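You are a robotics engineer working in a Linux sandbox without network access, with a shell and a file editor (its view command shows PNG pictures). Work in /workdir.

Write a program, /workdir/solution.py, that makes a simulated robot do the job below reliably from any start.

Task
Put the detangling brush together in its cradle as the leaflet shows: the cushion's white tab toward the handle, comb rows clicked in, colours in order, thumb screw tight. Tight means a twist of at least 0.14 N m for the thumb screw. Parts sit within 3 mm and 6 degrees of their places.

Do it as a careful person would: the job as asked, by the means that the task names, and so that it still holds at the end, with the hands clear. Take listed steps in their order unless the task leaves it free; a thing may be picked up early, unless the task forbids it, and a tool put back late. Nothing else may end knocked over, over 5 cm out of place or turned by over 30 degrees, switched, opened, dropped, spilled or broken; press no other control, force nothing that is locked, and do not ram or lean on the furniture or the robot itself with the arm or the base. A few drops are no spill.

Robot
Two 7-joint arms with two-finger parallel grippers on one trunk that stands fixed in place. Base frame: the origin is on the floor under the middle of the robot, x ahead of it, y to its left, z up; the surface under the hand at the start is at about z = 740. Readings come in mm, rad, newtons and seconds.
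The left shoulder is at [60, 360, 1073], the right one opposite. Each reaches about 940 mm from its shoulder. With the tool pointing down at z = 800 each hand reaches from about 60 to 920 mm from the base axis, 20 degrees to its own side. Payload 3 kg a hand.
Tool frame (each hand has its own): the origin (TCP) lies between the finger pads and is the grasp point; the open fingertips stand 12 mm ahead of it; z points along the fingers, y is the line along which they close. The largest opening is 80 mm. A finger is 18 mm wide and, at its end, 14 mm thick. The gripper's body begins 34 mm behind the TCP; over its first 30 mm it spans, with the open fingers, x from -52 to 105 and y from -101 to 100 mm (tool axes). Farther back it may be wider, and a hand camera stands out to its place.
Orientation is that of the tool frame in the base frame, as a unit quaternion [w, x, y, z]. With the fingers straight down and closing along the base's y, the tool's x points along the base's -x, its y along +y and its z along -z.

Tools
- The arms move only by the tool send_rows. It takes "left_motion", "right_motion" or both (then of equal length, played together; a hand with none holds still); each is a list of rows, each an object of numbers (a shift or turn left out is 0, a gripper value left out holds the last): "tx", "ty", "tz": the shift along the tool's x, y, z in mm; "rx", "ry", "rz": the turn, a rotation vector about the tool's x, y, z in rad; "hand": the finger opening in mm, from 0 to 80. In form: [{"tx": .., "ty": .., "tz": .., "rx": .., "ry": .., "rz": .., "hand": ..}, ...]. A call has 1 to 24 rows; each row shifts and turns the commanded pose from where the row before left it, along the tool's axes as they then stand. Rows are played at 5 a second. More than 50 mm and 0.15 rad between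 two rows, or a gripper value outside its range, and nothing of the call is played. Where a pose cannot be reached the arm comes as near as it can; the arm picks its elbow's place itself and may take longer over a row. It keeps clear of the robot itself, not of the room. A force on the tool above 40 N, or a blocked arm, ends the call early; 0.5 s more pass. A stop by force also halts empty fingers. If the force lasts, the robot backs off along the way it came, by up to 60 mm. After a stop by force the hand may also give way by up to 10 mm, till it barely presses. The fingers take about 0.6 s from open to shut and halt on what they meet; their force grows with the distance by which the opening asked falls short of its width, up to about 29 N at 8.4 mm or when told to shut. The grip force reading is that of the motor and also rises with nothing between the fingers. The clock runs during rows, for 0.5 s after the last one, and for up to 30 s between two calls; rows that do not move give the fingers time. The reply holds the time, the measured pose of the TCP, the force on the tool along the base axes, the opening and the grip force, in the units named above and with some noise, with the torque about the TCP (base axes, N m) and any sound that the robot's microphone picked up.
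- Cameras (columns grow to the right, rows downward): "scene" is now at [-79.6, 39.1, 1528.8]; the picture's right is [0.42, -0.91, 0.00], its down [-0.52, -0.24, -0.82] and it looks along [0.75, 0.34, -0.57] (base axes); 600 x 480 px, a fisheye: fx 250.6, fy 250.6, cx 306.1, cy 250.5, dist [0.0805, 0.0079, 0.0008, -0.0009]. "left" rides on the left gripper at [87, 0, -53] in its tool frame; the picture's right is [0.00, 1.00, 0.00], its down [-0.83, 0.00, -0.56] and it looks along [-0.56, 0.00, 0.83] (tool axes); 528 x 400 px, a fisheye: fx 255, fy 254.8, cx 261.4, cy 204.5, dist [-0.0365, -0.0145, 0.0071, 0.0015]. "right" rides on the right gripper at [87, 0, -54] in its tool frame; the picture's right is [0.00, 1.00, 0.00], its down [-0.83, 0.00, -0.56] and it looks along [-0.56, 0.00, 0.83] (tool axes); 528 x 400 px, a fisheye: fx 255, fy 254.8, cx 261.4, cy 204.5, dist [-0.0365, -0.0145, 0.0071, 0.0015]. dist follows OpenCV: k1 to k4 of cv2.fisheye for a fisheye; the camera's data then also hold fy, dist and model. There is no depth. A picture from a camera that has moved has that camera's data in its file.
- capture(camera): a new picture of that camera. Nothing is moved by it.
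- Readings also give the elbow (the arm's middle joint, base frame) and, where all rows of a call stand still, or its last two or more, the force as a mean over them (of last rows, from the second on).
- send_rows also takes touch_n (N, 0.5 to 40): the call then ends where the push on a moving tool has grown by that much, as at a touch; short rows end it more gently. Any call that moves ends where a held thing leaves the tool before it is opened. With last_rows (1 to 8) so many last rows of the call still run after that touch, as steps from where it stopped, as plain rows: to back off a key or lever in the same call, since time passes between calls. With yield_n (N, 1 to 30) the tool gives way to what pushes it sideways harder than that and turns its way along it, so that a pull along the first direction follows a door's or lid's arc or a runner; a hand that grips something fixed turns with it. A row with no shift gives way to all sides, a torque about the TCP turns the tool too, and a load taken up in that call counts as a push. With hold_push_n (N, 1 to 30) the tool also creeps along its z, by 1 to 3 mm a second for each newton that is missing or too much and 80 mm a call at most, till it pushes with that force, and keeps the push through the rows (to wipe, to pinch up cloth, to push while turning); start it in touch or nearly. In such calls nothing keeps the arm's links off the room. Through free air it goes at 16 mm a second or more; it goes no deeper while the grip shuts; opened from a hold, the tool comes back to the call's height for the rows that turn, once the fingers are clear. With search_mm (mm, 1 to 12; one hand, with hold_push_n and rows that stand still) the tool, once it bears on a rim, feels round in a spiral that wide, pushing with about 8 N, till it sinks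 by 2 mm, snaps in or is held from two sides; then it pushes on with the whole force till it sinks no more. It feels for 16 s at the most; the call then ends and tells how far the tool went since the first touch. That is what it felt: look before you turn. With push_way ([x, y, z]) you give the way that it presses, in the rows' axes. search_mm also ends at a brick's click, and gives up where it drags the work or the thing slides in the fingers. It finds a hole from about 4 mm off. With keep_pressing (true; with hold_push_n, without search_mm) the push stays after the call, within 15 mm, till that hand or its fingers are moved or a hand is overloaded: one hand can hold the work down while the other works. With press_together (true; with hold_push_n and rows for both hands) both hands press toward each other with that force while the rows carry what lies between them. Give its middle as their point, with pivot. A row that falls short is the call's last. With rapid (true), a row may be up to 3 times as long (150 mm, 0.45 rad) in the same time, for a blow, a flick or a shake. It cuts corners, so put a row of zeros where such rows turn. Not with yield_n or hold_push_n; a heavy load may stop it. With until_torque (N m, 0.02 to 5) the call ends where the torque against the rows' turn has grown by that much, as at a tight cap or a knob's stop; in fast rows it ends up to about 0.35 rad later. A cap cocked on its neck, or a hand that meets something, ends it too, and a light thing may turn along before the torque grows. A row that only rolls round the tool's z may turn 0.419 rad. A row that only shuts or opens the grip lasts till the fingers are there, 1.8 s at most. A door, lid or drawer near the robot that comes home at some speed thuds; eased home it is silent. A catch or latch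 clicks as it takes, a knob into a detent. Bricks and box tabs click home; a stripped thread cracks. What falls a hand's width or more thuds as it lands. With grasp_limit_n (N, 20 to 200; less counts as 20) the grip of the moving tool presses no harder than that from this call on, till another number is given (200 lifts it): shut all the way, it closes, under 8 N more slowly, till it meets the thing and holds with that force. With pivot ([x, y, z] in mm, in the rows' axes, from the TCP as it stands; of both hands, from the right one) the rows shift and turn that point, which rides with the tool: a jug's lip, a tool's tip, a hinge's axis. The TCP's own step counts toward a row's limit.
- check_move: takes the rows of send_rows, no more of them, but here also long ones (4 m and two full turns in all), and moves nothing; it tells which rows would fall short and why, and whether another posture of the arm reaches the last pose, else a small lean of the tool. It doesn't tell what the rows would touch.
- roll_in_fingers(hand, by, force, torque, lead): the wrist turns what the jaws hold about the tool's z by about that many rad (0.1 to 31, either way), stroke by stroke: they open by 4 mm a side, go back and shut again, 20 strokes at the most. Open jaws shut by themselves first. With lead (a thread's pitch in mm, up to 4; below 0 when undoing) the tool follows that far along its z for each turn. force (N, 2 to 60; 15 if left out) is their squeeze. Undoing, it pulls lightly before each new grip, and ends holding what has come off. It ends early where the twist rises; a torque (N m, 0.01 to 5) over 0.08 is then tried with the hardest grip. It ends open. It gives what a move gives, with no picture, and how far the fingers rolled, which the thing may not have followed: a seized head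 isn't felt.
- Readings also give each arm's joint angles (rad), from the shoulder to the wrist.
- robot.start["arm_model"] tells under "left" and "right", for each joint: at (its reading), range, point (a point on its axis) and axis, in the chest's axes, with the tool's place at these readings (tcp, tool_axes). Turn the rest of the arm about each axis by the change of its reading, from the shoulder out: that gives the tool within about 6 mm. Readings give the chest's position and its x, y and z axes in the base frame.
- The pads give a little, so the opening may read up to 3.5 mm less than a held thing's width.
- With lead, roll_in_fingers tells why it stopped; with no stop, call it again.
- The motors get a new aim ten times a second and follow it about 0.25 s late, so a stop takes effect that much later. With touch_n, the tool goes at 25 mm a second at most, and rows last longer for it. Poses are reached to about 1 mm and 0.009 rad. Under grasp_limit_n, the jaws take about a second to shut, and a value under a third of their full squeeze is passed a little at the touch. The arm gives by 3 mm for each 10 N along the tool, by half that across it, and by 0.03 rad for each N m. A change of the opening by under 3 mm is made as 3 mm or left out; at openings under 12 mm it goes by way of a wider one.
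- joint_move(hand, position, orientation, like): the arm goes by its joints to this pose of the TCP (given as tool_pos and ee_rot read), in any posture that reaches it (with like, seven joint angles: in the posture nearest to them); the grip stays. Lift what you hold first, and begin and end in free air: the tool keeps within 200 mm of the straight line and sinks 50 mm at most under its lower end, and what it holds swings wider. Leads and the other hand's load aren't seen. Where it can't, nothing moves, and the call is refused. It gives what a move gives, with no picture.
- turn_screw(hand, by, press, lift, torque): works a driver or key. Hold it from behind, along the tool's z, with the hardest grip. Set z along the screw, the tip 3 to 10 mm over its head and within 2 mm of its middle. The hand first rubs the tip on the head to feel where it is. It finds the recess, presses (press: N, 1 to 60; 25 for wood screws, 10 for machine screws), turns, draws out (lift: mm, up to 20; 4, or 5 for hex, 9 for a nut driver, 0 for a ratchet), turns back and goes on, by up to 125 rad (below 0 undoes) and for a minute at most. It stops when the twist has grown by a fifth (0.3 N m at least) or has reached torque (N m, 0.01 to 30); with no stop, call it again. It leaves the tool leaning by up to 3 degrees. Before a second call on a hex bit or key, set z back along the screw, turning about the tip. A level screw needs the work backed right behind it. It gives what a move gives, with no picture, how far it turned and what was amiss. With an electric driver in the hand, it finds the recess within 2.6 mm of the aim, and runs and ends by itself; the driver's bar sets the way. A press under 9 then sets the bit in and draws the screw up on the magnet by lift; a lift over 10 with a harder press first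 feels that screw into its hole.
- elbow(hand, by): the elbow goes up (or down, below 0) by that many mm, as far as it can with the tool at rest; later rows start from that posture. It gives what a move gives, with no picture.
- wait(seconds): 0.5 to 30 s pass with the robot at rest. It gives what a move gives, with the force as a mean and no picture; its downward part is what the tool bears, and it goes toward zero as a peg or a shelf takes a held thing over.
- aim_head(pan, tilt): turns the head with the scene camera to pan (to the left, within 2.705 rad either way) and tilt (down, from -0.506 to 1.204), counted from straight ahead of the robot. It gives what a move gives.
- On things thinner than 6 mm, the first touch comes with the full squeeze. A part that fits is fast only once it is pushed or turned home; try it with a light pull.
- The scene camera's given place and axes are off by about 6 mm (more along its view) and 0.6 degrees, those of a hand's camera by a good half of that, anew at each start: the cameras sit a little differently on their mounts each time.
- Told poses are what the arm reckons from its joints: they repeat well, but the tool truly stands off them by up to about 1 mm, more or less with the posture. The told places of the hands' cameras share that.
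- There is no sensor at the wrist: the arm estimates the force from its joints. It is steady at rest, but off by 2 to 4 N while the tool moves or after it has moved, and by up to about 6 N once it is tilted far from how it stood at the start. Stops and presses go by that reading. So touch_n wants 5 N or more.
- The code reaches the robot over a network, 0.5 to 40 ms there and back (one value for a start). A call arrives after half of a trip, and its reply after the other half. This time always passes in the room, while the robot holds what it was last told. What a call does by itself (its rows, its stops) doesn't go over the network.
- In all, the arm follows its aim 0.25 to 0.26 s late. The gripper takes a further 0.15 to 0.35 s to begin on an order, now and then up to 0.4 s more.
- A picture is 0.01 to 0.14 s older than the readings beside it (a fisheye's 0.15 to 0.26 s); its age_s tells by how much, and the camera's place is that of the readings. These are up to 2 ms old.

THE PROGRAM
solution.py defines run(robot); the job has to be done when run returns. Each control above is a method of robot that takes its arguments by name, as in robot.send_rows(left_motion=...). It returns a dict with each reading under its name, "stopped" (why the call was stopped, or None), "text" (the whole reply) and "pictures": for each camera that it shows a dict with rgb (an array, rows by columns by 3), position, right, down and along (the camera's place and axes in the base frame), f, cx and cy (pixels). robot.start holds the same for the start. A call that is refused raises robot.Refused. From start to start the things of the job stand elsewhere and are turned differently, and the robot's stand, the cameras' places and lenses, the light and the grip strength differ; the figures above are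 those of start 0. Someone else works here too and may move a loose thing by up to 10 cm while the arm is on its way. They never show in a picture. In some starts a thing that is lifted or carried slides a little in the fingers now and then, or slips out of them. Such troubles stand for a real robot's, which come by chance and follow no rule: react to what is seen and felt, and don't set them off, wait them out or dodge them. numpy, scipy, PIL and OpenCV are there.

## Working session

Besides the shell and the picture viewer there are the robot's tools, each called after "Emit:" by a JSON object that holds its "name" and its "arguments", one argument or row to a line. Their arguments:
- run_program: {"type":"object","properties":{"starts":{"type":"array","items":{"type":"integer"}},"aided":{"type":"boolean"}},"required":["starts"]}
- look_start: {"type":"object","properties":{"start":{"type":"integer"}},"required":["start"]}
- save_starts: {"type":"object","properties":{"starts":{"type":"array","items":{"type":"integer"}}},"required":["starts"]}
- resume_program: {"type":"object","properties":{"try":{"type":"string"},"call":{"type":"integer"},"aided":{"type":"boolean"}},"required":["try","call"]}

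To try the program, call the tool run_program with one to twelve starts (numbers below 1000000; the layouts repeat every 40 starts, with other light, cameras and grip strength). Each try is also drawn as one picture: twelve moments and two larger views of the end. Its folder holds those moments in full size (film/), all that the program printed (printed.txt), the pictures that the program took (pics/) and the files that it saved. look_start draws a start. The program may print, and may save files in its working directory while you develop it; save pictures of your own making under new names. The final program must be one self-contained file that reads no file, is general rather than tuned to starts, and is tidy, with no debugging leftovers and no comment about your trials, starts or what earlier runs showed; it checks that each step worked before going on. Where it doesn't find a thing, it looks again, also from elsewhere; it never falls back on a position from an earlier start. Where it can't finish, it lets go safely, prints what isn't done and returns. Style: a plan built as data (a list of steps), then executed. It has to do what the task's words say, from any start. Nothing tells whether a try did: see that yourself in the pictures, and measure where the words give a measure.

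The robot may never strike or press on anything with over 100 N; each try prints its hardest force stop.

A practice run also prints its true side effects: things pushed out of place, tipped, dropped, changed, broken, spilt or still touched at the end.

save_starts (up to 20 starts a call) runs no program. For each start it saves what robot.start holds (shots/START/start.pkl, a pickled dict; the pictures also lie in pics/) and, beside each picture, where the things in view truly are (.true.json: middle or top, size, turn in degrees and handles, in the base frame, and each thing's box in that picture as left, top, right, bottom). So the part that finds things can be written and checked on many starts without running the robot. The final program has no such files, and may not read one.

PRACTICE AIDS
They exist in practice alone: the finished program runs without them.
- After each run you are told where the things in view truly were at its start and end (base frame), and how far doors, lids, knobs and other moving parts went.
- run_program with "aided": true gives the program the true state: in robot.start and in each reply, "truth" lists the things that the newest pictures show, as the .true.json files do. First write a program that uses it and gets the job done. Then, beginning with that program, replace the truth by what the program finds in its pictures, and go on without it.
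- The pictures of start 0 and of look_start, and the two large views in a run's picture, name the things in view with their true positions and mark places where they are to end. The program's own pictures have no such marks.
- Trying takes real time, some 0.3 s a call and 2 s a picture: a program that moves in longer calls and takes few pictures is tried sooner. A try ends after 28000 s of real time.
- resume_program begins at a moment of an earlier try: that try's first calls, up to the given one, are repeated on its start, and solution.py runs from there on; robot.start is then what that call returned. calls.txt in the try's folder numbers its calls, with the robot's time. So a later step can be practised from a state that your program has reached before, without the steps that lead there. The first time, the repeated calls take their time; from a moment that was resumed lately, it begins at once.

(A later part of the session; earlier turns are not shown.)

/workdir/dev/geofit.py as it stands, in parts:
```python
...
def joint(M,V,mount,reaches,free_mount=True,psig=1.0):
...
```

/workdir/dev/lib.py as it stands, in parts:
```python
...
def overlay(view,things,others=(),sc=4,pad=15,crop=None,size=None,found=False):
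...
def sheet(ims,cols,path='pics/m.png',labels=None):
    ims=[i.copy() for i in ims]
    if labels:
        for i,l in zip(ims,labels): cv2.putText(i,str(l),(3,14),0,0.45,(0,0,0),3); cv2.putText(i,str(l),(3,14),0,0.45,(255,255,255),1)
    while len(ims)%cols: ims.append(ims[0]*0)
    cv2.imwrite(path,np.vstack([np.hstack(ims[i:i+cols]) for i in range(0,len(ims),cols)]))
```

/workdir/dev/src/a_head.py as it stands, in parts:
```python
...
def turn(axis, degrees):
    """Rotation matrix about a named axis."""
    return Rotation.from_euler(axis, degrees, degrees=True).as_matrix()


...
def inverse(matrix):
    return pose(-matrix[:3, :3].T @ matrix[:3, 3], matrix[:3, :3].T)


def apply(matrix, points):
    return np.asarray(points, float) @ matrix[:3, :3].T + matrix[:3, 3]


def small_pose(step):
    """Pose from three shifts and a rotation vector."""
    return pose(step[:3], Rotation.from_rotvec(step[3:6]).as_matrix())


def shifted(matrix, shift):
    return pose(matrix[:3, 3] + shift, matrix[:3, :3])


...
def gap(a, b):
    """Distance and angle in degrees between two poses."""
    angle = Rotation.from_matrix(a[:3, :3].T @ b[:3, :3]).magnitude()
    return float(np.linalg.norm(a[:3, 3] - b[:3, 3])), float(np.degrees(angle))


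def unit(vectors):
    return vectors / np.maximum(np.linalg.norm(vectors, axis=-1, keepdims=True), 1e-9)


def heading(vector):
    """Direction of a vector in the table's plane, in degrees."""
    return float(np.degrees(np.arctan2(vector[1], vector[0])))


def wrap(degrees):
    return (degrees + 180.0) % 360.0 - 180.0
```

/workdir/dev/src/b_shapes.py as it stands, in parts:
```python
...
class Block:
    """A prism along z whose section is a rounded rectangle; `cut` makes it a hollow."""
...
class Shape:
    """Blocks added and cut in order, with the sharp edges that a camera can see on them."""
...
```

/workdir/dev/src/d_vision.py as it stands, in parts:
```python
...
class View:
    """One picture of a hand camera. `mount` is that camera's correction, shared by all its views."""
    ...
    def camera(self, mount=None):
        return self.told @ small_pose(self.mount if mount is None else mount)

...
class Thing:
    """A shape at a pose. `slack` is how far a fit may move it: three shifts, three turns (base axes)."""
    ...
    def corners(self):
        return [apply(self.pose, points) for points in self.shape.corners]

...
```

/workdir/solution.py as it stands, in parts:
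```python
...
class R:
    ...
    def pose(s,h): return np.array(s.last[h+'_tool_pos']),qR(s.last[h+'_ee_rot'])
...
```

View /workdir/pics/m.png

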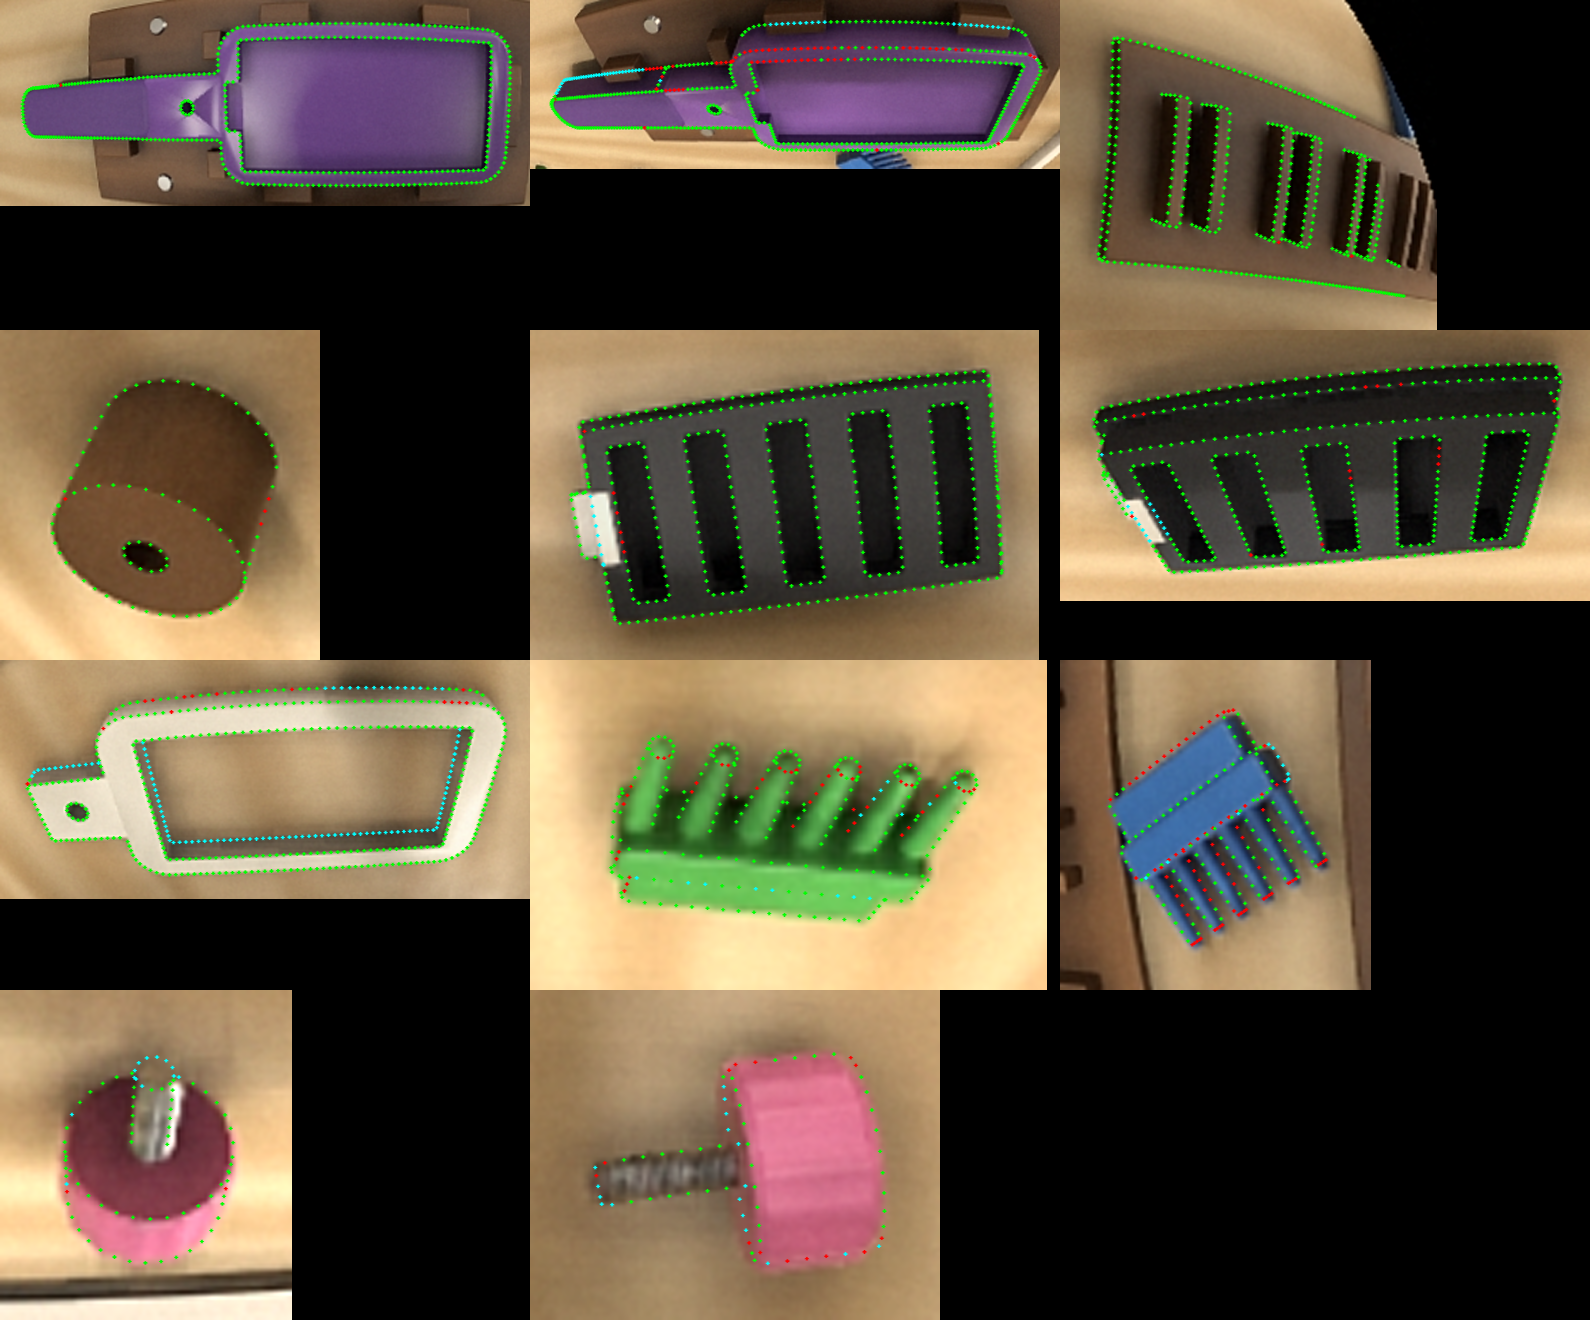

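```bash
cd /workdir
cat > dev/src/c_parts.py <<'E'

# ---------------------------------------------------------------- the kit
# The brush's frame has its origin on the table under the middle of the pocket, and x toward the handle.

ROW_COLOURS = ['red', 'orange', 'yellow', 'green', 'blue']      # from the tip toward the handle
RIM_HEIGHT, POCKET_FLOOR, CUSHION_HEIGHT, FRAME_HEIGHT = 22.0, 16.0, 12.0, 8.0
SLOT_PITCH, SCREW_HOLE, HOLDER_HEIGHT = 16.0, 64.0, 17.5

BACK = Shape([
    Block((0, 0), (103.4, 55.4), (9, RIM_HEIGHT), 10, 'purple'),
    Block((68, 0), (36, 23.6), (9, RIM_HEIGHT), 0, 'purple'),
    Block((117.3, 0), (94.6, 23.2), (9, RIM_HEIGHT), 10, 'purple'),
    Block((0, 0), (88, 46), (POCKET_FLOOR, RIM_HEIGHT), 0, 'purple', cut=True),
    Block((44, 0), (10, 17.2), (POCKET_FLOOR + 2, RIM_HEIGHT), 0, 'purple', cut=True),
    Block((SCREW_HOLE, 0), (5.1, 5.1), (10, RIM_HEIGHT), 2.55, 'purple', cut=True),
], 2.5)
CRADLE = Shape([Block((27, 0), (196, 87.6), (0, 7.8), 0, 'brown')], 3.0)
RACK = Shape([Block((0, 0), (183.6, 51.8), (0, 3.8), 0, 'brown')]
             + [Block((36 * slot + side * 6.2, 0), (4, 29.6), (1, 11), 0, 'brown')
                for slot in range(-2, 3) for side in (-1, 1)], 3.0)
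HOLDER = Shape([Block((0, 0), (26, 26), (0, HOLDER_HEIGHT), 13, 'brown'),
                Block((0, 0), (6, 6), (1, HOLDER_HEIGHT), 3, 'brown', cut=True)], 1.5)
CUSHION = Shape([Block((0, 0), (86.8, 44.8), (0, 4.8), 0, 'black'),
                 Block((0, 0), (82, 41), (1, CUSHION_HEIGHT), 0, 'black'),
                 Block((45, 0), (6, 14.4), (2.5, 4.7), 0, 'white')]
                + [Block((SLOT_PITCH * slot, 0), (7.8, 32.8), (3, CUSHION_HEIGHT), 0, 'black', cut=True)
                   for slot in range(-2, 3)])
FRAME = Shape([Block((0, 0), (104, 56), (0, FRAME_HEIGHT), 10.5, 'white'),
               Block((62, 0), (30, 22), (0, FRAME_HEIGHT), 0, 'white'),
               Block((0, 0), (83.4, 42), (0, FRAME_HEIGHT), 0, 'white', cut=True),
               Block((SCREW_HOLE, 0), (6.4, 6.4), (0, FRAME_HEIGHT), 3.2, 'white', cut=True)])
# A comb row stands on its foot at z = 0; the screw's origin is under its knob, the shank points down.
ROWS = {colour: Shape([Block((0, 0), (6.4, 31.6), (0, 10), 0, colour),
                       Block((0, 0), (8.2, 36.5), (9, 16.5), 0, colour)]
                      + [Block((0, 6.6 * (tooth - 2.5)), (3.9, 3.9), (15.5, 32.5), 1.95, colour, taper=0.65)
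                         for tooth in range(6)], 1.6) for colour in ROW_COLOURS}
SCREW = Shape([Block((0, 0), (21.2, 21.2), (0, 12), 10.6, 'pink'),
               Block((0, 0), (4.6, 4.6), (-15.5, 1), 2.3, 'steel')], 1.3)

E
cat > dev/src/e_arm.py <<'E'

# ---------------------------------------------------------------- arms

DOWN = np.diag([-1.0, 1.0, -1.0])       # fingers straight down, camera toward the robot
ROW_SHIFT, ROW_TURN, ROWS_PER_CALL = 45.0, 0.14, 24
REST = [{'tx': 0.0}]


def upright(position, yaw, tilt=0.0):
    """Tool pose with the fingers down; `tilt` leans it about its y so that the camera rises."""
    return pose(position, turn('z', yaw) @ DOWN @ turn('y', tilt))


def yaw_and_lean(rotation):
    """A tool orientation as a yaw in degrees followed by a lean (rotation vector, base axes)."""
    axis = np.cross(-UP, rotation[:, 2])
    lean = unit(axis) * np.arctan2(np.linalg.norm(axis), -rotation[2, 2])
    return heading(Rotation.from_rotvec(-lean).apply(-rotation[:, 0])), lean


class Stopped(Exception):
    """A step did not work out; the text says what was seen or felt."""


class Arm:
    """One arm with its gripper and camera."""

    def __init__(self, robot, name, readings):
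        self.robot, self.name, self.readings = robot, name, readings
        self.side = 1 if name == 'left' else -1
        self.shoulder = np.array(robot.start['chest position']) + robot.start['arm_model'][name]['point'][0]
        self.mount = np.zeros(6)

    @property
    def tool(self):
        w, x, y, z = self.readings[self.name + '_ee_rot']
        return pose(self.readings[self.name + '_tool_pos'], Rotation.from_quat([x, y, z, w]).as_matrix())

    @property
    def opening(self):
        return self.readings[self.name + '_opening']

    @property
    def force(self):
        return np.array(self.readings[self.name + '_contact_force'])

    def call(self, control, **arguments):
        reply = getattr(self.robot, control)(**arguments)
        self.readings.update(reply)
        return reply

    def send(self, rows, **options):
        """Play rows in as many calls as they need; the last reply is returned."""
        for start in range(0, len(rows), ROWS_PER_CALL):
            reply = self.call('send_rows', **{self.name + '_motion': rows[start:start + ROWS_PER_CALL]}, **options)
            if reply['stopped']:
                break
        return reply

    def twist(self, tool):
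        """The wrist's turn from the arm's plane in degrees, on the side on which the joint allows it."""
        offset = yaw_and_lean(tool[:3, :3])[0] - heading(tool[:3, 3] - self.shoulder)
        return wrap(offset + 45 * self.side) - 45 * self.side

    def spare(self, tool):
        """How far this pose is from the end of the arm's reach (mm) and of the wrist's turn (degrees)."""
        flange = tool[:3, 3] - 207 * tool[:3, 2] - self.shoulder
        along = flange @ tool[:3, 2]
        stretch = np.hypot(along, np.sqrt(max(flange @ flange - along ** 2, 0)) - 88)
        return 719 - stretch, 164 - abs(self.twist(tool) + 45 * self.side)

    def rows(self, start, goal, step=ROW_SHIFT):
        """Rows along a straight line, with the wrist turning the way its joint allows."""
        leans = [yaw_and_lean(end[:3, :3])[1] for end in (start, goal)]
        yaws = [self.twist(end) + heading(end[:3, 3] - self.shoulder) for end in (start, goal)]
        swing = np.hypot(np.radians(yaws[1] - yaws[0]), np.linalg.norm(leans[1] - leans[0]))
        count = int(max(1, np.ceil(gap(start, goal)[0] / step), np.ceil(1.1 * swing / ROW_TURN)))
        rows, last = [], start
        for share in np.arange(1, count + 1) / count:
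            lean = Rotation.from_rotvec(leans[0] + share * (leans[1] - leans[0])).as_matrix()
            here = pose(start[:3, 3] + share * (goal[:3, 3] - start[:3, 3]),
                        lean @ turn('z', yaws[0] + share * (yaws[1] - yaws[0])) @ DOWN)
            change = inverse(last) @ here
            values = [*change[:3, 3], *Rotation.from_matrix(change[:3, :3]).as_rotvec()]
            rows.append(dict(zip(('tx', 'ty', 'tz', 'rx', 'ry', 'rz'), map(float, values))))
            last = here
        return rows

    def move(self, *goals, opening=None, step=ROW_SHIFT, rest=0, **options):
        """Go through tool poses on straight lines."""
        rows, start = [], self.tool
        for goal in goals:
            rows += self.rows(start, goal, step)
            start = goal
        if opening is not None:
            rows[0]['hand'] = float(opening)
        return self.send(rows + REST * rest, **options)

    def grip(self, opening, **options):
        return self.send([{'hand': float(opening)}] + REST * 2, **options)

    def look(self):
        picture = self.robot.capture(camera=self.name)['pictures'][self.name]
        return View(picture, self.tool, self.opening, self.mount)

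E
cat > dev/build.sh <<'E'
#!/bin/bash
# usage: build.sh [extra files appended]
cd /workdir; cat dev/src/*.py "$@" > solution.py
E
chmod +x dev/build.sh
cat > dev/exp1.py <<'E'
def run(robot):
    rd=dict(robot.start); R=Arm(robot,'right',rd); Lf=Arm(robot,'left',rd)
    Lf.move(upright([350,450,1050],0))
    def err(g):
        t=R.tool; return (t[:3,3]-g[:3,3]).round(2),np.degrees(Rotation.from_matrix(t[:3,:3]@g[:3,:3].T).as_rotvec()).round(2)
    for g in [upright([591,-31,820],90),upright([591,-61,800],-90),upright([450,-200,800],0,40),upright([640,-31,790],90)]:
        R.move(g); print('move',err(g))
        R.send(REST*2); print('   rest',err(g))
        for i in range(4):
            R.move(g); print('   corr',err(g),rd['time_s'])
    for i in range(6):
        g=shifted(g,[0.3,0,0]); R.send([{'ty':0.3}]); print('   step',R.tool[:3,3])
    for i in range(4):
        R.send([{'tz':2.0}]*2); print('   down',R.tool[:3,3],err(g)[1])
    for g in [upright([860,113,800],30),upright([800,-80,757],30),upright([810,-80,757],30),upright([591,-31,820],-100)]:
        c=robot.check_move(right_motion=R.rows(R.tool,g)); print(R.spare(g),{k:v for k,v in c.items()})
    for o in (40,20,0,10,45,43,80):
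        r=R.grip(o); print(o,R.opening,rd['right_gripper_force'],rd['time_s'])
E
dev/build.sh dev/exp1.py
```

```text
(no output)
```

Emit:
{"name": "run_program", "arguments": {
  "starts": [0],
  "aided": true
}}

```text
start 0: the program crashed; ended at 43 s after 40 calls; force stops 0; side effects: none; picture: runs/007_start0/film.png
truly, at the start (base frame, mm): brush cushion middle [453.0, 118.0, 746.0], turned -83.0 degrees; brush frame middle [675.0, 88.0, 744.0], turned -16.0 degrees; red comb row middle [778.0, -87.0, 744.0], turned -62.0 degrees; orange comb row middle [764.0, 174.0, 744.0], turned -84.0 degrees; yellow comb row middle [664.0, 177.0, 744.0], turned 69.0 degrees; green comb row middle [755.0, -263.0, 744.0], turned -103.0 degrees; blue comb row middle [663.0, -33.0, 744.0], turned -61.0 degrees; thumb screw middle [767.0, -190.0, 751.0], turned -171.0 degrees; hair towel middle [702.0, 339.0, 761.0], its own corners [[778.0, 415.0, 743.0], [710.0, 358.0, 743.0], [563.0, 393.0, 778.0], [666.0, 216.0, 746.0]], 28% lying open; brush back middle [591.0, -88.0, 755.0], turned -90.0 degrees; thumb nut middle [566.0, -372.0, 747.0], turned -90.0 degrees; thumb nut middle [626.0, -372.0, 747.0], turned -90.0 degrees; crank middle [723.0, -364.0, 759.0], turned -5.0 degrees
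truly, at the end (base frame, mm): brush cushion middle [453.0, 118.0, 746.0], turned -83.0 degrees; brush frame middle [675.0, 88.0, 744.0], turned -16.0 degrees; red comb row middle [778.0, -87.0, 744.0], turned -62.0 degrees; orange comb row middle [764.0, 174.0, 744.0], turned -84.0 degrees; yellow comb row middle [664.0, 177.0, 744.0], turned 69.0 degrees; green comb row middle [755.0, -263.0, 744.0], turned -103.0 degrees; blue comb row middle [663.0, -33.0, 744.0], turned -61.0 degrees; thumb screw middle [767.0, -190.0, 751.0], turned -171.0 degrees; brush back middle [591.0, -88.0, 755.0], turned -90.0 degrees; leaflet middle [932.0, -12.0, 873.0], turned -90.0 degrees; thumb nut middle [626.0, -372.0, 747.0], turned -90.0 degrees; crank middle [723.0, -364.0, 759.0], turned -5.0 degrees; thumb nut middle [566.0, -372.0, 747.0], turned -90.0 degrees; hair towel middle [702.0, 339.0, 761.0], its own corners [[778.0, 415.0, 743.0], [710.0, 358.0, 743.0], [563.0, 393.0, 778.0], [666.0, 216.0, 746.0]], 28% lying open
ow', 'centre': [778.0, -87.0, 744.0], 'size': [9.0, 37.0, 33.0], 'yaw': -62.0, 'tilt': 90, 'foot_top_z': [740.0, 749.0]}, {'name': 'orange comb row', 'centre': [764.0, 174.0, 744.0], 'size': [9.0, 37.0, 33.0], 'yaw': -84.0, 'tilt': 90, 'foot_top_z': [740.0, 749.0]}, {'name': 'yellow comb row', 'centre': [664.0, 177.0, 744.0], 'size': [9.0, 37.0, 33.0], 'yaw': 69.0, 'tilt': 90, 'foot_top_z': [740.0, 749.0]}, {'name': 'green comb row', 'centre': [755.0, -263.0, 744.0], 'size': [9.0, 37.0, 33.0], 'yaw': -103.0, 'tilt': 90, 'foot_top_z': [740.0, 749.0]}, {'name': 'blue comb row', 'centre': [663.0, -33.0, 744.0], 'size': [9.0, 37.0, 33.0], 'yaw': -61.0, 'tilt': 90, 'foot_top_z': [740.0, 749.0]}, {'name': 'thumb screw', 'centre': [767.0, -190.0, 751.0], 'size':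 [22.0, 22.0, 28.0], 'yaw': -171.0, 'tilt': 90, 'foot_top_z': [740.0, 762.0]}, {'name': 'brush back', 'centre': [591.0, -88.0, 755.0], 'size': [217.0, 56.0, 15.0], 'yaw': -90.0, 'tilt': 0, 'foot_top_z': [748.0, 763.0]}, {'name': 'leaflet', 'centre': [932.0, -12.0, 873.0], 'size': [420.0, 193.0, 265.0], 'yaw': -90.0, 'tilt': 0, 'foot_top_z': [740.0, 1005.0]}, {'name': 'thumb nut', 'centre': [626.0, -372.0, 747.0], 'size': [23.0, 23.0, 14.0], 'yaw': -90.0, 'tilt': 0, 'foot_top_z': [740.0, 754.0]}, {'name': 'crank', 'centre': [723.0, -364.0, 759.0], 'size': [56.0, 20.0, 38.0], 'yaw': -5.0, 'tilt': 0, 'foot_top_z': [740.0, 778.0]}, {'name': 'thumb nut', 'centre': [566.0, -372.0, 747.0], 'size': [23.0, 23.0, 14.0], 'yaw': -90.0, 'tilt': 0, 'foot_top_z': [740.0, 754.0]}, {'name': 'hair towel', 'centre': [702.0, 339.0, 761.0], 'corners': [[563.0, 393.0, 778.0], [604.0, 244.0, 753.0], [810.0, 326.0, 777.0], [824.0, 420.0, 757.0]], 'top_z': 810.0, 'own_corners': [[778.0, 415.0, 743.0], [710.0, 358.0, 743.0], [563.0, 393.0, 778.0], [666.0, 216.0, 746.0]], 'lies_open': 0.28}], 'pictures': {}}
Traceback (most recent call last):
  File "solution.py", line 602, in run
    c=robot.check_move(right_motion=R.rows(R.tool,g)); print(R.spare(g),{k:v for k,v in c.items()})
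Refused: the rows must be a list of 1 to 24 entries
```

```bash
cd /workdir; cat $(ls -d runs/* | tail -1)/printed.txt | sed 's/array//g' | cut -c1-900 | head -42
```

```text
move (([0.3, 0.6, 1. ]), ([-0.08, -0.24,  0.  ]))
   rest (([-0.1,  0.4,  0.8]), ([-0.  , -0.16, -0.32]))
   corr (([ 0.4, -0.7, -0.7]), ([-0.16,  0.16,  0.32])) 7.8
   corr (([-0.2, -0.1,  0.1]), ([-0.  , -0.16, -0.32])) 8.6
   corr (([0.2, 0.6, 0.3]), ([0.08, 0.24, 0.16])) 9.3
   corr (([ 0.4, -0.3, -0.5]), ([ 0.32, -0.16,  0.16])) 10.0
move (([-0.8, -0.2,  0.5]), ([-0.24,  0.08, -0.32]))
   rest (([-0.7, -0.4,  0.3]), ([-0.24,  0.08, -0.16]))
   corr (([ 0.5,  0.1, -0.5]), ([-0.24,  0.08, -0.16])) 17.7
   corr (([-0.6,  0. ,  0.5]), ([0.49, 0.  , 0.16])) 18.6
   corr (([ 0.3, -0.2, -0.2]), ([ 0.  , -0.16,  0.16])) 19.3
   corr (([-0.1,  0.5, -0.3]), ([-0.24,  0.08, -0.16])) 20.0
move (([-0.6,  0.2,  0.6]), ([ 0.22, -0.23, -0.08]))
   rest (([-0.2,  0. ,  0.4]), ([ 0.03, -0.23, -0.25]))
   corr (([-0.1,  0.1,  0.2]), ([-0.14,  0.35,  0.29])) 25.0
   corr (([-0.3, -0.1, -0.5]), ([-0.08, -0.23, -0.22])) 25.8
   corr (([0.3, 0.1, 0.7]), ([ 0.48, -0.01,  0.31])) 26.5
   corr (([ 0.1, -0.1, -0.7]), ([-0.19,  0.24, -0.18])) 27.2
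move (([0.3, 0.2, 0.4]), ([-0.32,  0.  ,  0.16]))
   rest (([ 0.1, -0.2,  0.5]), ([-0.16,  0.  ,  0.  ]))
   corr (([ 0.3, -0.3, -0.5]), ([-0.16,  0.  ,  0.  ])) 32.2
   corr (([0. , 0.2, 0.7]), ([ 0.32, -0.16,  0.  ])) 32.9
   corr (([ 0.1,  0.5, -0.7]), ([0.  , 0.32, 0.  ])) 33.6
   corr (([-0.8, -1.1,  0.1]), ([-0.24, -0.41,  0.  ])) 34.4
   step [639.2 -32.1 790.1]
   step [639.  -30.8 790.3]
   step [639.  -30.9 790.3]
   step [638.1 -31.3 790.3]
   step [638.1 -31.3 790.2]
   step [638.1 -31.3 790.2]
   down [638.1 -31.4 786.8] [-0.24 -0.41  0.  ]
   down [637.6 -31.6 782.2] [-0.24 -0.41  0.  ]
   down [637.8 -31.5 778.2] [-0.24 -0.41  0.  ]
   down [637.6 -31.8 774.3] [-0.24 -0.41  0.  ]
(np.float64(-125.00562419101209), 118.40099125640455) {'stopped': None, 'text': 'right hand would fall short: row 5, 6, 7, 8, 9 (row 5: the arm is stretched; short by 9.0 mm and 0.035 rad; no clear posture reaches the last pose from here)', 'right hand would fall short': 'row 5, 6, 7, 8, 9 (row 5: the arm is stretched; short by 9.0 mm and 0.035 rad; no clear posture reaches the last pose from here)', 'truth': [{'name': 'brush cushion', 'centre': [453.0, 118.0, 746.0], 'size': [92.0, 45.0, 12.0], 'yaw': -83.0, 'tilt': 0, 'foot_top_z': [740.0, 752.0]}, {'name': 'brush frame', 'centre': [675.0, 88.0, 744.0], 'size': [129.0, 56.0, 8.0], 'yaw': -16.0, 'tilt': 0, 'foot_top_z': [740.0, 748.0]}, {'name': 'red comb row', 'centre': [778.0, -87.0, 744.0], 'size': [9.0, 37.0, 33.0], 'yaw': -62.0, 'tilt': 90, 'foot_top_z': [740.0, 749.0]}, {'name': 'orange comb row', 'centre': [764.0, 174.0, 744.0], 
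(np.float64(7.3657570110676716), 128.2676684538817) {'stopped': None, 'text': 'every row is in reach', 'every row is in reach': '', 'truth': [{'name': 'brush cushion', 'centre': [453.0, 118.0, 746.0], 'size': [92.0, 45.0, 12.0], 'yaw': -83.0, 'tilt': 0, 'foot_top_z': [740.0, 752.0]}, {'name': 'brush frame', 'centre': [675.0, 88.0, 744.0], 'size': [129.0, 56.0, 8.0], 'yaw': -16.0, 'tilt': 0, 'foot_top_z': [740.0, 748.0]}, {'name': 'red comb row', 'centre': [778.0, -87.0, 744.0], 'size': [9.0, 37.0, 33.0], 'yaw': -62.0, 'tilt': 90, 'foot_top_z': [740.0, 749.0]}, {'name': 'orange comb row', 'centre': [764.0, 174.0, 744.0], 'size': [9.0, 37.0, 33.0], 'yaw': -84.0, 'tilt': 90, 'foot_top_z': [740.0, 749.0]}, {'name': 'yellow comb row', 'centre': [664.0, 177.0, 744.0], 'size': [9.0, 37.0, 33.0], 'yaw': 69.0, 'tilt': 90, 'foot_top_z': [740.0, 749.0]}, {'name': 'green comb row', 'centre': [755.0,
(np.float64(-1.8854889247010078), 128.5210158528368) {'stopped': None, 'text': 'every row is in reach', 'every row is in reach': '', 'truth': [{'name': 'brush cushion', 'centre': [453.0, 118.0, 746.0], 'size': [92.0, 45.0, 12.0], 'yaw': -83.0, 'tilt': 0, 'foot_top_z': [740.0, 752.0]}, {'name': 'brush frame', 'centre': [675.0, 88.0, 744.0], 'size': [129.0, 56.0, 8.0], 'yaw': -16.0, 'tilt': 0, 'foot_top_z': [740.0, 748.0]}, {'name': 'red comb row', 'centre': [778.0, -87.0, 744.0], 'size': [9.0, 37.0, 33.0], 'yaw': -62.0, 'tilt': 90, 'foot_top_z': [740.0, 749.0]}, {'name': 'orange comb row', 'centre': [764.0, 174.0, 744.0], 'size': [9.0, 37.0, 33.0], 'yaw': -84.0, 'tilt': 90, 'foot_top_z': [740.0, 749.0]}, {'name': 'yellow comb row', 'centre': [664.0, 177.0, 744.0], 'size': [9.0, 37.0, 33.0], 'yaw': 69.0, 'tilt': 90, 'foot_top_z': [740.0, 749.0]}, {'name': 'green comb row', 'centre': [755.0
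Traceback (most recent call last):
```

```bash
cd /workdir; cat > dev/exp1.py <<'E'
def run(robot):
    rd=dict(robot.start); R=Arm(robot,'right',rd); Lf=Arm(robot,'left',rd)
    Lf.move(upright([350,450,1050],0))
    g=upright([591,-31,820],0); R.move(g)
    def s(tag,rows,**k):
        R.send(rows,**k); print(tag,(R.tool[:3,3]-g[:3,3]).round(1),rd['right_ee_rot'],rd['right_joint angles'])
    for i in range(4): s('rest',REST)
    for i in range(10): s('y+.2',[{'ty':0.2}])
    for i in range(10): s('y-.2',[{'ty':-0.2}])
    for i in range(4): s('xback',[{'tx':10.},{'tx':-10.}])
    for i in range(3): s('zback',[{'tz':-10.},{'tz':10.}])
    for i in range(3): s('zslow',[{'tz':-10.}]+[{'tz':1.}]*10)
    for i in range(3): s('ztouch',[{'tz':-10.}]+[{'tz':1.}]*10,touch_n=10)
    for i in range(5): s('z+1',[{'tz':1.}])
    for i in range(5): s('x+.5',[{'tx':-.5}])
    for o in (40,20,0,10,45,43,80):
        r=R.grip(o); print(o,R.opening,rd['right_gripper_force'],rd['time_s'],(R.tool[:3,3]-g[:3,3]).round(1))
E
dev/build.sh dev/exp1.py
```

```text
(no output)
```

Emit:
{"name": "run_program", "arguments": {
  "starts": [0],
  "aided": true
}}

```text
start 0: the program ran to its end; ended at 63 s after 56 calls; force stops 0; side effects: none; picture: runs/008_start0/film.png
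truly, at the start (base frame, mm): brush cushion middle [453.0, 118.0, 746.0], turned -83.0 degrees; brush frame middle [675.0, 88.0, 744.0], turned -16.0 degrees; red comb row middle [778.0, -87.0, 744.0], turned -62.0 degrees; orange comb row middle [764.0, 174.0, 744.0], turned -84.0 degrees; yellow comb row middle [664.0, 177.0, 744.0], turned 69.0 degrees; green comb row middle [755.0, -263.0, 744.0], turned -103.0 degrees; blue comb row middle [663.0, -33.0, 744.0], turned -61.0 degrees; thumb screw middle [767.0, -190.0, 751.0], turned -171.0 degrees; hair towel middle [702.0, 339.0, 761.0], its own corners [[778.0, 415.0, 743.0], [710.0, 358.0, 743.0], [563.0, 393.0, 778.0], [666.0, 216.0, 746.0]], 28% lying open; brush back middle [591.0, -88.0, 755.0], turned -90.0 degrees; thumb nut middle [566.0, -372.0, 747.0], turned -90.0 degrees; thumb nut middle [626.0, -372.0, 747.0], turned -90.0 degrees; crank middle [723.0, -364.0, 759.0], turned -5.0 degrees
truly, at the end (base frame, mm): brush cushion middle [453.0, 118.0, 746.0], turned -83.0 degrees; brush frame middle [675.0, 88.0, 744.0], turned -16.0 degrees; red comb row middle [778.0, -87.0, 744.0], turned -62.0 degrees; orange comb row middle [764.0, 174.0, 744.0], turned -84.0 degrees; yellow comb row middle [664.0, 177.0, 744.0], turned 69.0 degrees; green comb row middle [755.0, -263.0, 744.0], turned -103.0 degrees; blue comb row middle [663.0, -33.0, 744.0], turned -61.0 degrees; thumb screw middle [767.0, -190.0, 751.0], turned -171.0 degrees; brush back middle [591.0, -88.0, 755.0], turned -90.0 degrees; leaflet middle [932.0, -12.0, 873.0], turned -90.0 degrees; thumb nut middle [566.0, -372.0, 747.0], turned -90.0 degrees; thumb nut middle [626.0, -372.0, 747.0], turned -90.0 degrees; crank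 middle [723.0, -364.0, 759.0], turned -5.0 degrees; hair towel middle [702.0, 339.0, 761.0], its own corners [[778.0, 415.0, 743.0], [710.0, 358.0, 743.0], [563.0, 393.0, 778.0], [666.0, 216.0, 746.0]], 28% lying open
.2 [-0.1 -0.4 -0.3] [0.0, 0.0, 1.0, 0.0] [0.401, 0.597, 0.157, 1.923, -0.148, 0.632, 0.651]
xback [ 0.   0.  -0.5] [-0.001, 0.0, 1.0, 0.0] [0.401, 0.599, 0.155, 1.922, -0.148, 0.634, 0.651]
xback [ 0.  -0.3  0.1] [0.0, 0.0, 1.0, 0.0] [0.401, 0.597, 0.155, 1.922, -0.147, 0.634, 0.649]
xback [ 0.1 -0.1  0.6] [-0.001, 0.0, 1.0, 0.0] [0.403, 0.597, 0.155, 1.922, -0.147, 0.635, 0.649]
xback [-0.3 -0.4  0.2] [0.0, 0.0, 1.0, 0.0] [0.403, 0.597, 0.155, 1.923, -0.147, 0.634, 0.649]
zback [ 0.  -0.2  0.7] [0.0, 0.0, 1.0, 0.0] [0.403, 0.597, 0.154, 1.922, -0.147, 0.634, 0.649]
zback [-0.1 -0.1  0.6] [0.0, 0.0, 1.0, 0.0] [0.405, 0.597, 0.154, 1.922, -0.147, 0.634, 0.649]
zback [-0.3 -0.1  0.4] [0.0, 0.0, 1.0, 0.0] [0.405, 0.597, 0.154, 1.923, -0.147, 0.634, 0.649]
zslow [-0.2 -0.3  0.4] [0.0, 0.0, 1.0, 0.0] [0.405, 0.597, 0.154, 1.923, -0.145, 0.634, 0.649]
zslow [-0.2 -0.3  0.3] [0.0, 0.0, 1.0, 0.0] [0.405, 0.597, 0.152, 1.923, -0.145, 0.632, 0.649]
zslow [-0.4 -0.5  0.5] [0.0, 0.0, 1.0, 0.0] [0.405, 0.595, 0.152, 1.925, -0.145, 0.632, 0.649]
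ztouch [-0.4 -0.4 -0.2] [0.0, 0.0, 1.0, 0.0] [0.407, 0.597, 0.152, 1.925, -0.145, 0.632, 0.649]
ztouch [-0.4 -0.3  0.1] [0.0, 0.0, 1.0, 0.0] [0.407, 0.595, 0.152, 1.925, -0.143, 0.632, 0.648]
ztouch [-0.4 -0.2  0.3] [0.0, 0.0, 1.0, 0.0] [0.407, 0.595, 0.15, 1.925, -0.143, 0.632, 0.648]
z+1 [-0.4 -0.3 -0.8] [0.0, 0.0, 1.0, 0.0] [0.408, 0.599, 0.15, 1.923, -0.143, 0.63, 0.649]
z+1 [-0.3 -0.2 -2. ] [0.0, 0.0, 1.0, 0.0] [0.408, 0.6, 0.15, 1.923, -0.143, 0.628, 0.649]
z+1 [-0.2 -0.1 -2.8] [0.0, 0.0, 1.0, 0.0] [0.408, 0.602, 0.15, 1.922, -0.145, 0.627, 0.649]
z+1 [-0.2  0.  -3.9] [0.0, 0.0, 1.0, 0.0] [0.408, 0.604, 0.148, 1.922, -0.145, 0.625, 0.649]
z+1 [-0.5  0.  -4.8] [0.0, 0.0, 1.0, 0.0] [0.408, 0.607, 0.148, 1.922, -0.145, 0.623, 0.649]
x+.5 [-0.5  0.  -4.8] [0.0, 0.0, 1.0, 0.0] [0.408, 0.606, 0.148, 1.922, -0.145, 0.623, 0.649]
x+.5 [ 0.6  0.1 -4.8] [0.0, 0.0, 1.0, 0.0] [0.408, 0.609, 0.148, 1.918, -0.145, 0.627, 0.649]
x+.5 [ 0.9 -0.6 -4.6] [0.0, 0.0, 1.0, 0.0] [0.408, 0.607, 0.148, 1.918, -0.145, 0.627, 0.648]
x+.5 [ 1.8  0.1 -4.8] [0.0, 0.0, 1.0, 0.0] [0.408, 0.611, 0.148, 1.913, -0.145, 0.628, 0.648]
x+.5 [ 1.8  0.1 -4.7] [0.0, 0.0, 1.0, 0.0] [0.408, 0.611, 0.148, 1.913, -0.145, 0.628, 0.648]
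40 40.0 0.2 54.1 [ 1.9  0.  -4.7]
20 19.8 0.1 55.6 [ 1.9  0.  -4.7]
0 0.0 22.7 57.0 [ 1.8  0.1 -4.7]
10 9.9 0.1 58.5 [ 1.8  0.1 -4.7]
45 45.1 0.1 60.2 [ 1.8  0.1 -4.7]
43 41.9 0.0 61.3 [ 1.8  0.1 -4.7]
80 80.0 0.0 62.9 [ 1.8  0.1 -4.7]
```

```bash
cd /workdir; cat $(ls -d runs/* | tail -1)/printed.txt | cut -c1-200 | head -28
```

```text
rest [-0.2 -0.5 -0.1] [0.0, 0.0, 1.0, 0.0] [0.401, 0.597, 0.157, 1.923, -0.148, 0.632, 0.651]
rest [-0.2 -0.5 -0.1] [0.0, 0.0, 1.0, 0.0] [0.401, 0.597, 0.157, 1.923, -0.148, 0.632, 0.651]
rest [-0.2 -0.5 -0.1] [0.0, 0.0, 1.0, 0.0] [0.401, 0.597, 0.157, 1.923, -0.148, 0.632, 0.651]
rest [-0.2 -0.5 -0.1] [0.0, 0.0, 1.0, 0.0] [0.401, 0.597, 0.157, 1.923, -0.148, 0.632, 0.651]
y+.2 [-0.2 -0.5 -0.1] [0.0, 0.0, 1.0, 0.0] [0.401, 0.597, 0.157, 1.923, -0.148, 0.632, 0.651]
y+.2 [-0.7  0.5 -0.2] [0.0, 0.0, 1.0, 0.0] [0.403, 0.597, 0.157, 1.923, -0.148, 0.632, 0.653]
y+.2 [-0.7  0.4 -0.2] [0.0, 0.0, 1.0, 0.0] [0.403, 0.597, 0.157, 1.923, -0.148, 0.632, 0.653]
y+.2 [-0.6  0.4 -0.2] [0.0, 0.0, 1.0, 0.0] [0.403, 0.597, 0.157, 1.923, -0.148, 0.632, 0.653]
y+.2 [-0.6  0.4 -0.2] [0.0, 0.0, 1.0, 0.0] [0.403, 0.597, 0.157, 1.923, -0.148, 0.632, 0.653]
y+.2 [0.4 0.7 0.1] [0.0, 0.0, 1.0, 0.0] [0.403, 0.6, 0.157, 1.918, -0.148, 0.635, 0.653]
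y+.2 [0.4 0.7 0.1] [0.0, 0.0, 1.0, 0.0] [0.403, 0.6, 0.157, 1.918, -0.148, 0.634, 0.653]
y+.2 [-0.1  1.8 -0.2] [0.0, 0.0, 1.0, 0.0] [0.405, 0.6, 0.157, 1.918, -0.15, 0.635, 0.654]
y+.2 [-0.1  1.7 -0.3] [0.0, 0.0, 1.0, 0.0] [0.405, 0.6, 0.157, 1.918, -0.15, 0.635, 0.654]
y+.2 [-0.1  1.7 -0.2] [0.0, 0.0, 1.0, 0.0] [0.405, 0.6, 0.157, 1.918, -0.15, 0.635, 0.654]
y-.2 [-0.1  1.7 -0.2] [0.0, 0.0, 1.0, 0.0] [0.405, 0.6, 0.157, 1.918, -0.15, 0.635, 0.654]
y-.2 [-0.1  1.7 -0.2] [0.0, 0.0, 1.0, 0.0] [0.405, 0.6, 0.157, 1.918, -0.15, 0.635, 0.654]
y-.2 [-0.1  1.7 -0.2] [0.0, 0.0, 1.0, 0.0] [0.405, 0.6, 0.157, 1.918, -0.15, 0.635, 0.654]
y-.2 [-0.1  1.7 -0.2] [0.0, 0.0, 1.0, 0.0] [0.405, 0.6, 0.157, 1.918, -0.15, 0.635, 0.654]
y-.2 [ 0.2  0.7 -0.2] [0.0, 0.0, 1.0, 0.0] [0.403, 0.6, 0.157, 1.918, -0.148, 0.634, 0.653]
y-.2 [ 0.1  0.8 -0.2] [0.0, 0.0, 1.0, 0.0] [0.403, 0.599, 0.157, 1.918, -0.148, 0.634, 0.653]
y-.2 [ 0.1  0.8 -0.2] [0.0, 0.0, 1.0, 0.0] [0.403, 0.6, 0.157, 1.918, -0.148, 0.634, 0.653]
y-.2 [ 0.1  0.8 -0.2] [0.0, 0.0, 1.0, 0.0] [0.403, 0.6, 0.157, 1.918, -0.148, 0.634, 0.653]
y-.2 [-0.7  0.6 -0.1] [0.0, 0.0, 1.0, 0.0] [0.403, 0.597, 0.157, 1.923, -0.148, 0.632, 0.653]
y-.2 [-0.1 -0.4 -0.3] [0.0, 0.0, 1.0, 0.0] [0.401, 0.597, 0.157, 1.923, -0.148, 0.632, 0.651]
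xback [ 0.   0.  -0.5] [-0.001, 0.0, 1.0, 0.0] [0.401, 0.599, 0.155, 1.922, -0.148, 0.634, 0.651]
xback [ 0.  -0.3  0.1] [0.0, 0.0, 1.0, 0.0] [0.401, 0.597, 0.155, 1.922, -0.147, 0.634, 0.649]
xback [ 0.1 -0.1  0.6] [-0.001, 0.0, 1.0, 0.0] [0.403, 0.597, 0.155, 1.922, -0.147, 0.635, 0.649]
xback [-0.3 -0.4  0.2] [0.0, 0.0, 1.0, 0.0] [0.403, 0.597, 0.155, 1.923, -0.147, 0.634, 0.649]
```

```bash
cd /workdir
python3 - <<'E'
p='dev/src/e_arm.py'; s=open(p).read()
s=s.replace("""        self.mount = np.zeros(6)

    @property
    def tool""","""        self.mount = np.zeros(6)
        self.aim, self.doubt = self.tool, 1.0

    @property
    def tool""")
s=s.replace('''    def call(self, control, **arguments):
        reply = getattr(self.robot, control)(**arguments)
        self.readings.update(reply)
        return reply

    def send(self, rows, **options):
        """Play rows in as many calls as they need; the last reply is returned."""
        for start in range(0, len(rows), ROWS_PER_CALL):
            reply = self.call('send_rows', **{self.name + '_motion': rows[start:start + ROWS_PER_CALL]}, **options)
            if reply['stopped']:
                break
        return reply
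''','''    def call(self, control, **arguments):
        """A control after which the commanded pose is taken from the readings."""
        reply = getattr(self.robot, control)(**arguments)
        self.readings.update(reply)
        self.aim, self.doubt = self.tool, 1.0
        return reply

    def send(self, rows, **options):
        """Play rows in as many calls as they need; the last reply is returned.

        The joints move in steps, so the tool stands a little off its commanded pose. That pose is
        therefore followed through the rows and drawn only gradually toward the readings.
        """
        for start in range(0, len(rows), ROWS_PER_CALL):
            batch, aim, doubt = rows[start:start + ROWS_PER_CALL], self.aim, self.doubt
            for row in batch:
                aim = aim @ small_pose([row.get(key, 0.0) for key in ROW_KEYS])
            doubt += (gap(aim, self.aim)[0] / 300) ** 2
            reply = self.call('send_rows', **{self.name + '_motion': batch}, **options)
            if reply['stopped']:
                break
            if 'hold_push_n' not in options and max(gap(aim, self.tool)) < 2.5:
                change = inverse(aim) @ self.tool
                gain = doubt / (doubt + 1)
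                self.aim, self.doubt = aim @ small_pose(gain * pose_step(change)), gain
        return reply
''')
s=s.replace('''            change = inverse(last) @ here
            values = [*change[:3, 3], *Rotation.from_matrix(change[:3, :3]).as_rotvec()]
            rows.append(dict(zip(('tx', 'ty', 'tz', 'rx', 'ry', 'rz'), map(float, values))))
''','''            rows.append(dict(zip(ROW_KEYS, map(float, pose_step(inverse(last) @ here)))))
''')
s=s.replace("rows, start = [], self.tool","rows, start = [], self.aim")
s=s.replace("REST = [{'tx': 0.0}]","ROW_KEYS = 'tx', 'ty', 'tz', 'rx', 'ry', 'rz'\nREST = [{'tx': 0.0}]")
open(p,'w').write(s)
p='dev/src/a_head.py'; s=open(p).read()
s=s.replace('''def shifted(''','''def pose_step(matrix):
    return np.concatenate([matrix[:3, 3], Rotation.from_matrix(matrix[:3, :3]).as_rotvec()])


def shifted(''')
open(p,'w').write(s)
E
cat > dev/explib.py <<'E'
import pickle
LOG=[]
class X:
    def __init__(s,robot):
        s.robot=robot; s.rd=dict(robot.start); s.R=Arm(robot,'right',s.rd); s.L=Arm(robot,'left',s.rd)
    def look(s,tag,A=None):
        A=A or s.R; v=A.look(); LOG.append(dict(tag=tag,cam=A.name,pic=v.lens,mount=A.mount.copy(),read={k:x for k,x in s.rd.items() if k not in('pictures','truth','arm_model')}))
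        pickle.dump(LOG,open('log.pkl','wb')); return v
    def say(s,tag,r=None,A=None):
        A=A or s.R; n=A.name
        extra=[l for l in r['text'].split('\n') if not l.startswith(('left_','right_','time_s','chest','head pan','left joints','right joints','truth'))] if r else ''
        print(tag,'t',s.rd['time_s'],s.rd[n+'_tool_pos'],'F',s.rd[n+'_contact_force'],'T',s.rd[n+'_ft_torque'],'open',A.opening,s.rd[n+'_gripper_force'],extra)
    def truth(s,name):
        t=s.robot.capture(camera='scene')['truth']
        for o in t:
            if name in o['name']: print('   TRUE',o['name'],o['centre'],o['yaw'],o['tilt'],o['foot_top_z'])
FLAT=[4,4,.01,1e-4,1e-4,.1]
def P(t): return t.pose[:3,3].round(2),round(heading(t.pose[:3,1])-90,2),t.pose[2,:3].round(3),round(t.support,2)
def lying(c,yaw): return pose(c,turn('z',yaw)@turn('y',90))
E
cat > dev/exp1.py <<'E'
def run(robot):
    x=X(robot); R=x.R
    x.L.move(upright([350,450,1050],0))
    B=pose([591,-31,740],turn('z',-90))
    V=[]
    for yaw,tilt in [(-60,0),(30,0),(120,0),(185,0),(90,22),(90,-18)]:
        R.move(upright([591,-41,815],yaw,tilt),rest=2); V.append(x.look('cal'))
    back=Thing(BACK,B,[5,5,3,.003,.003,.1])
    fit([back],V,mount_slack=[4,4,4,.008,.008,.008],reaches=(10,7,5,3,2,1.5,1.5))
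    print('mount',R.mount.round(4),P(back))
    Z=back.pose[2,3]
    R.move(upright([450,-200,800],90)); R.move(upright([450,-200,758],90),opening=30)
    x.say('table',R.move(upright([450,-200,748],90),step=1,touch_n=6))
    R.move(upright([450,-200,810],90),opening=60)
    # cushion
    R.move(upright([453,120,800],90+7),rest=2); v=x.look('cushion')
    c=Thing(CUSHION,pose([452,120.5,Z],turn('z',-83)),FLAT); fit([c],[v]); print('cushion',P(c))
    G=upright([0,0,7+12],180)
    g=c.pose@G
    R.move(shifted(g,[0,0,15])); x.say('down',R.move(g,step=5))
    x.say('grip',R.grip(0))
    R.move(shifted(g,[0,0,60]),rest=2); v=x.look('held')
    c=Thing(CUSHION,R.tool@inverse(G),[2,2,2,.03,.03,.03]); fit([c],[v]); print('in hand',pose_step(G@inverse(R.tool)@c.pose).round(3),c.support)
    g=back.pose@pose([0,0,POCKET_FLOOR])@G
    R.move(shifted(g,[0,0,50])); R.move(shifted(g,[0,0,12]),rest=2); v=x.look('over')
    c=Thing(CUSHION,R.tool@inverse(G),[2,2,2,.03,.03,.03]); b2=Thing(BACK,back.pose,[2,2,.3,.002,.002,.02]); fit([c,b2],[v]); print('in hand',pose_step(G@inverse(R.tool)@c.pose).round(3),c.support,P(b2))
    R.move(shifted(g,[0,0,8])); print('goal',g[:3,3])
    x.say('insert',R.move(shifted(g,[0,0,-3]),step=1,touch_n=6))
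    x.say('push',R.send(REST*6,hold_push_n=15))
    x.say('open',R.grip(50))
    R.move(shifted(g,[0,0,45]),rest=2); v=x.look('placed')
    c=Thing(CUSHION,back.pose@pose([0,0,POCKET_FLOOR]),[2,2,2,.03,.03,.03]); fit([c,b2],[v]); print('placed',pose_step(inverse(b2.pose)@c.pose).round(3),c.support)
    x.truth('cushion')
    # red row
    R.move(upright([778,-87,800],28),rest=2); v=x.look('red')
    r=Thing(ROWS['red'],lying([778,-87,Z+4.3],118)@pose([0,0,-16.5]),[4,4,.3,.02,.02,.2]); fit([r],[v],reaches=(10,6,3,2,1.5)); print('red',P(r))
    yaw=heading(r.pose[:3,2]); sp=apply(r.pose,[0,0,13])
    g=upright([sp[0],sp[1],Z+13.5],yaw); G=inverse(r.pose)@g
    R.move(shifted(g,[0,0,20]),opening=50); x.say('down',R.move(g,step=4)); x.say('grip',R.grip(0))
    R.move(shifted(g,[0,0,60]))
    S=np.array([430,-180,Z]); g=upright(S+[0,0,13.8],90)
    R.move(shifted(g,[0,0,60])); R.move(shifted(g,[0,0,6])); x.say('set',R.move(g,step=2)); x.say('open',R.grip(50))
    R.move(shifted(g,[0,0,30])); R.move(upright(S+[0,10,45],90,51),rest=2); v=x.look('stage')
    r=Thing(ROWS['red'],g@inverse(G),[4,4,.3,.02,.02,.2]); fit([r],[v]); print('red',P(r))
    sp=apply(r.pose,[0,0,17.5]); g=upright([sp[0],sp[1],Z+15.8],heading(r.pose[:3,2]),51); G=inverse(r.pose)@g
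    R.move(shifted(g,[0,0,8])); x.say('down',R.move(g,step=2)); x.say('grip',R.grip(0))
    R.move(shifted(g,[0,0,40]),rest=2); v=x.look('held tilted')
    r=Thing(ROWS['red'],R.tool@inverse(G),[2,2,2,.05,.05,.05]); fit([r],[v]); print('in hand',pose_step(G@inverse(R.tool)@r.pose).round(3),r.support)
    g=upright(S,90,-35); pr=g@inverse(G); low=min(c[:,2].min() for c in Thing(ROWS['red'],pr).corners()); g=shifted(g,[0,0,Z-low+0.3]); print('stand at',g[:3,3],pr[:3,2])
    R.move(shifted(g,[0,0,40])); R.move(shifted(g,[0,0,5])); x.say('set',R.move(g,step=1,touch_n=6)); x.say('open',R.grip(50))
    R.move(shifted(g,[0,0,45]),rest=2); x.look('stood')
    pr=g@inverse(G); R.move(upright(pr[:3,3]+[0,0,65],90),rest=2); v=x.look('stood')
    r=Thing(ROWS['red'],pose([pr[0,3],pr[1,3],Z],turn('z',90)),FLAT); fit([r],[v]); print('red',P(r))
    x.truth('red')
E
dev/build.sh dev/explib.py dev/exp1.py
```

```text
(no output)
```

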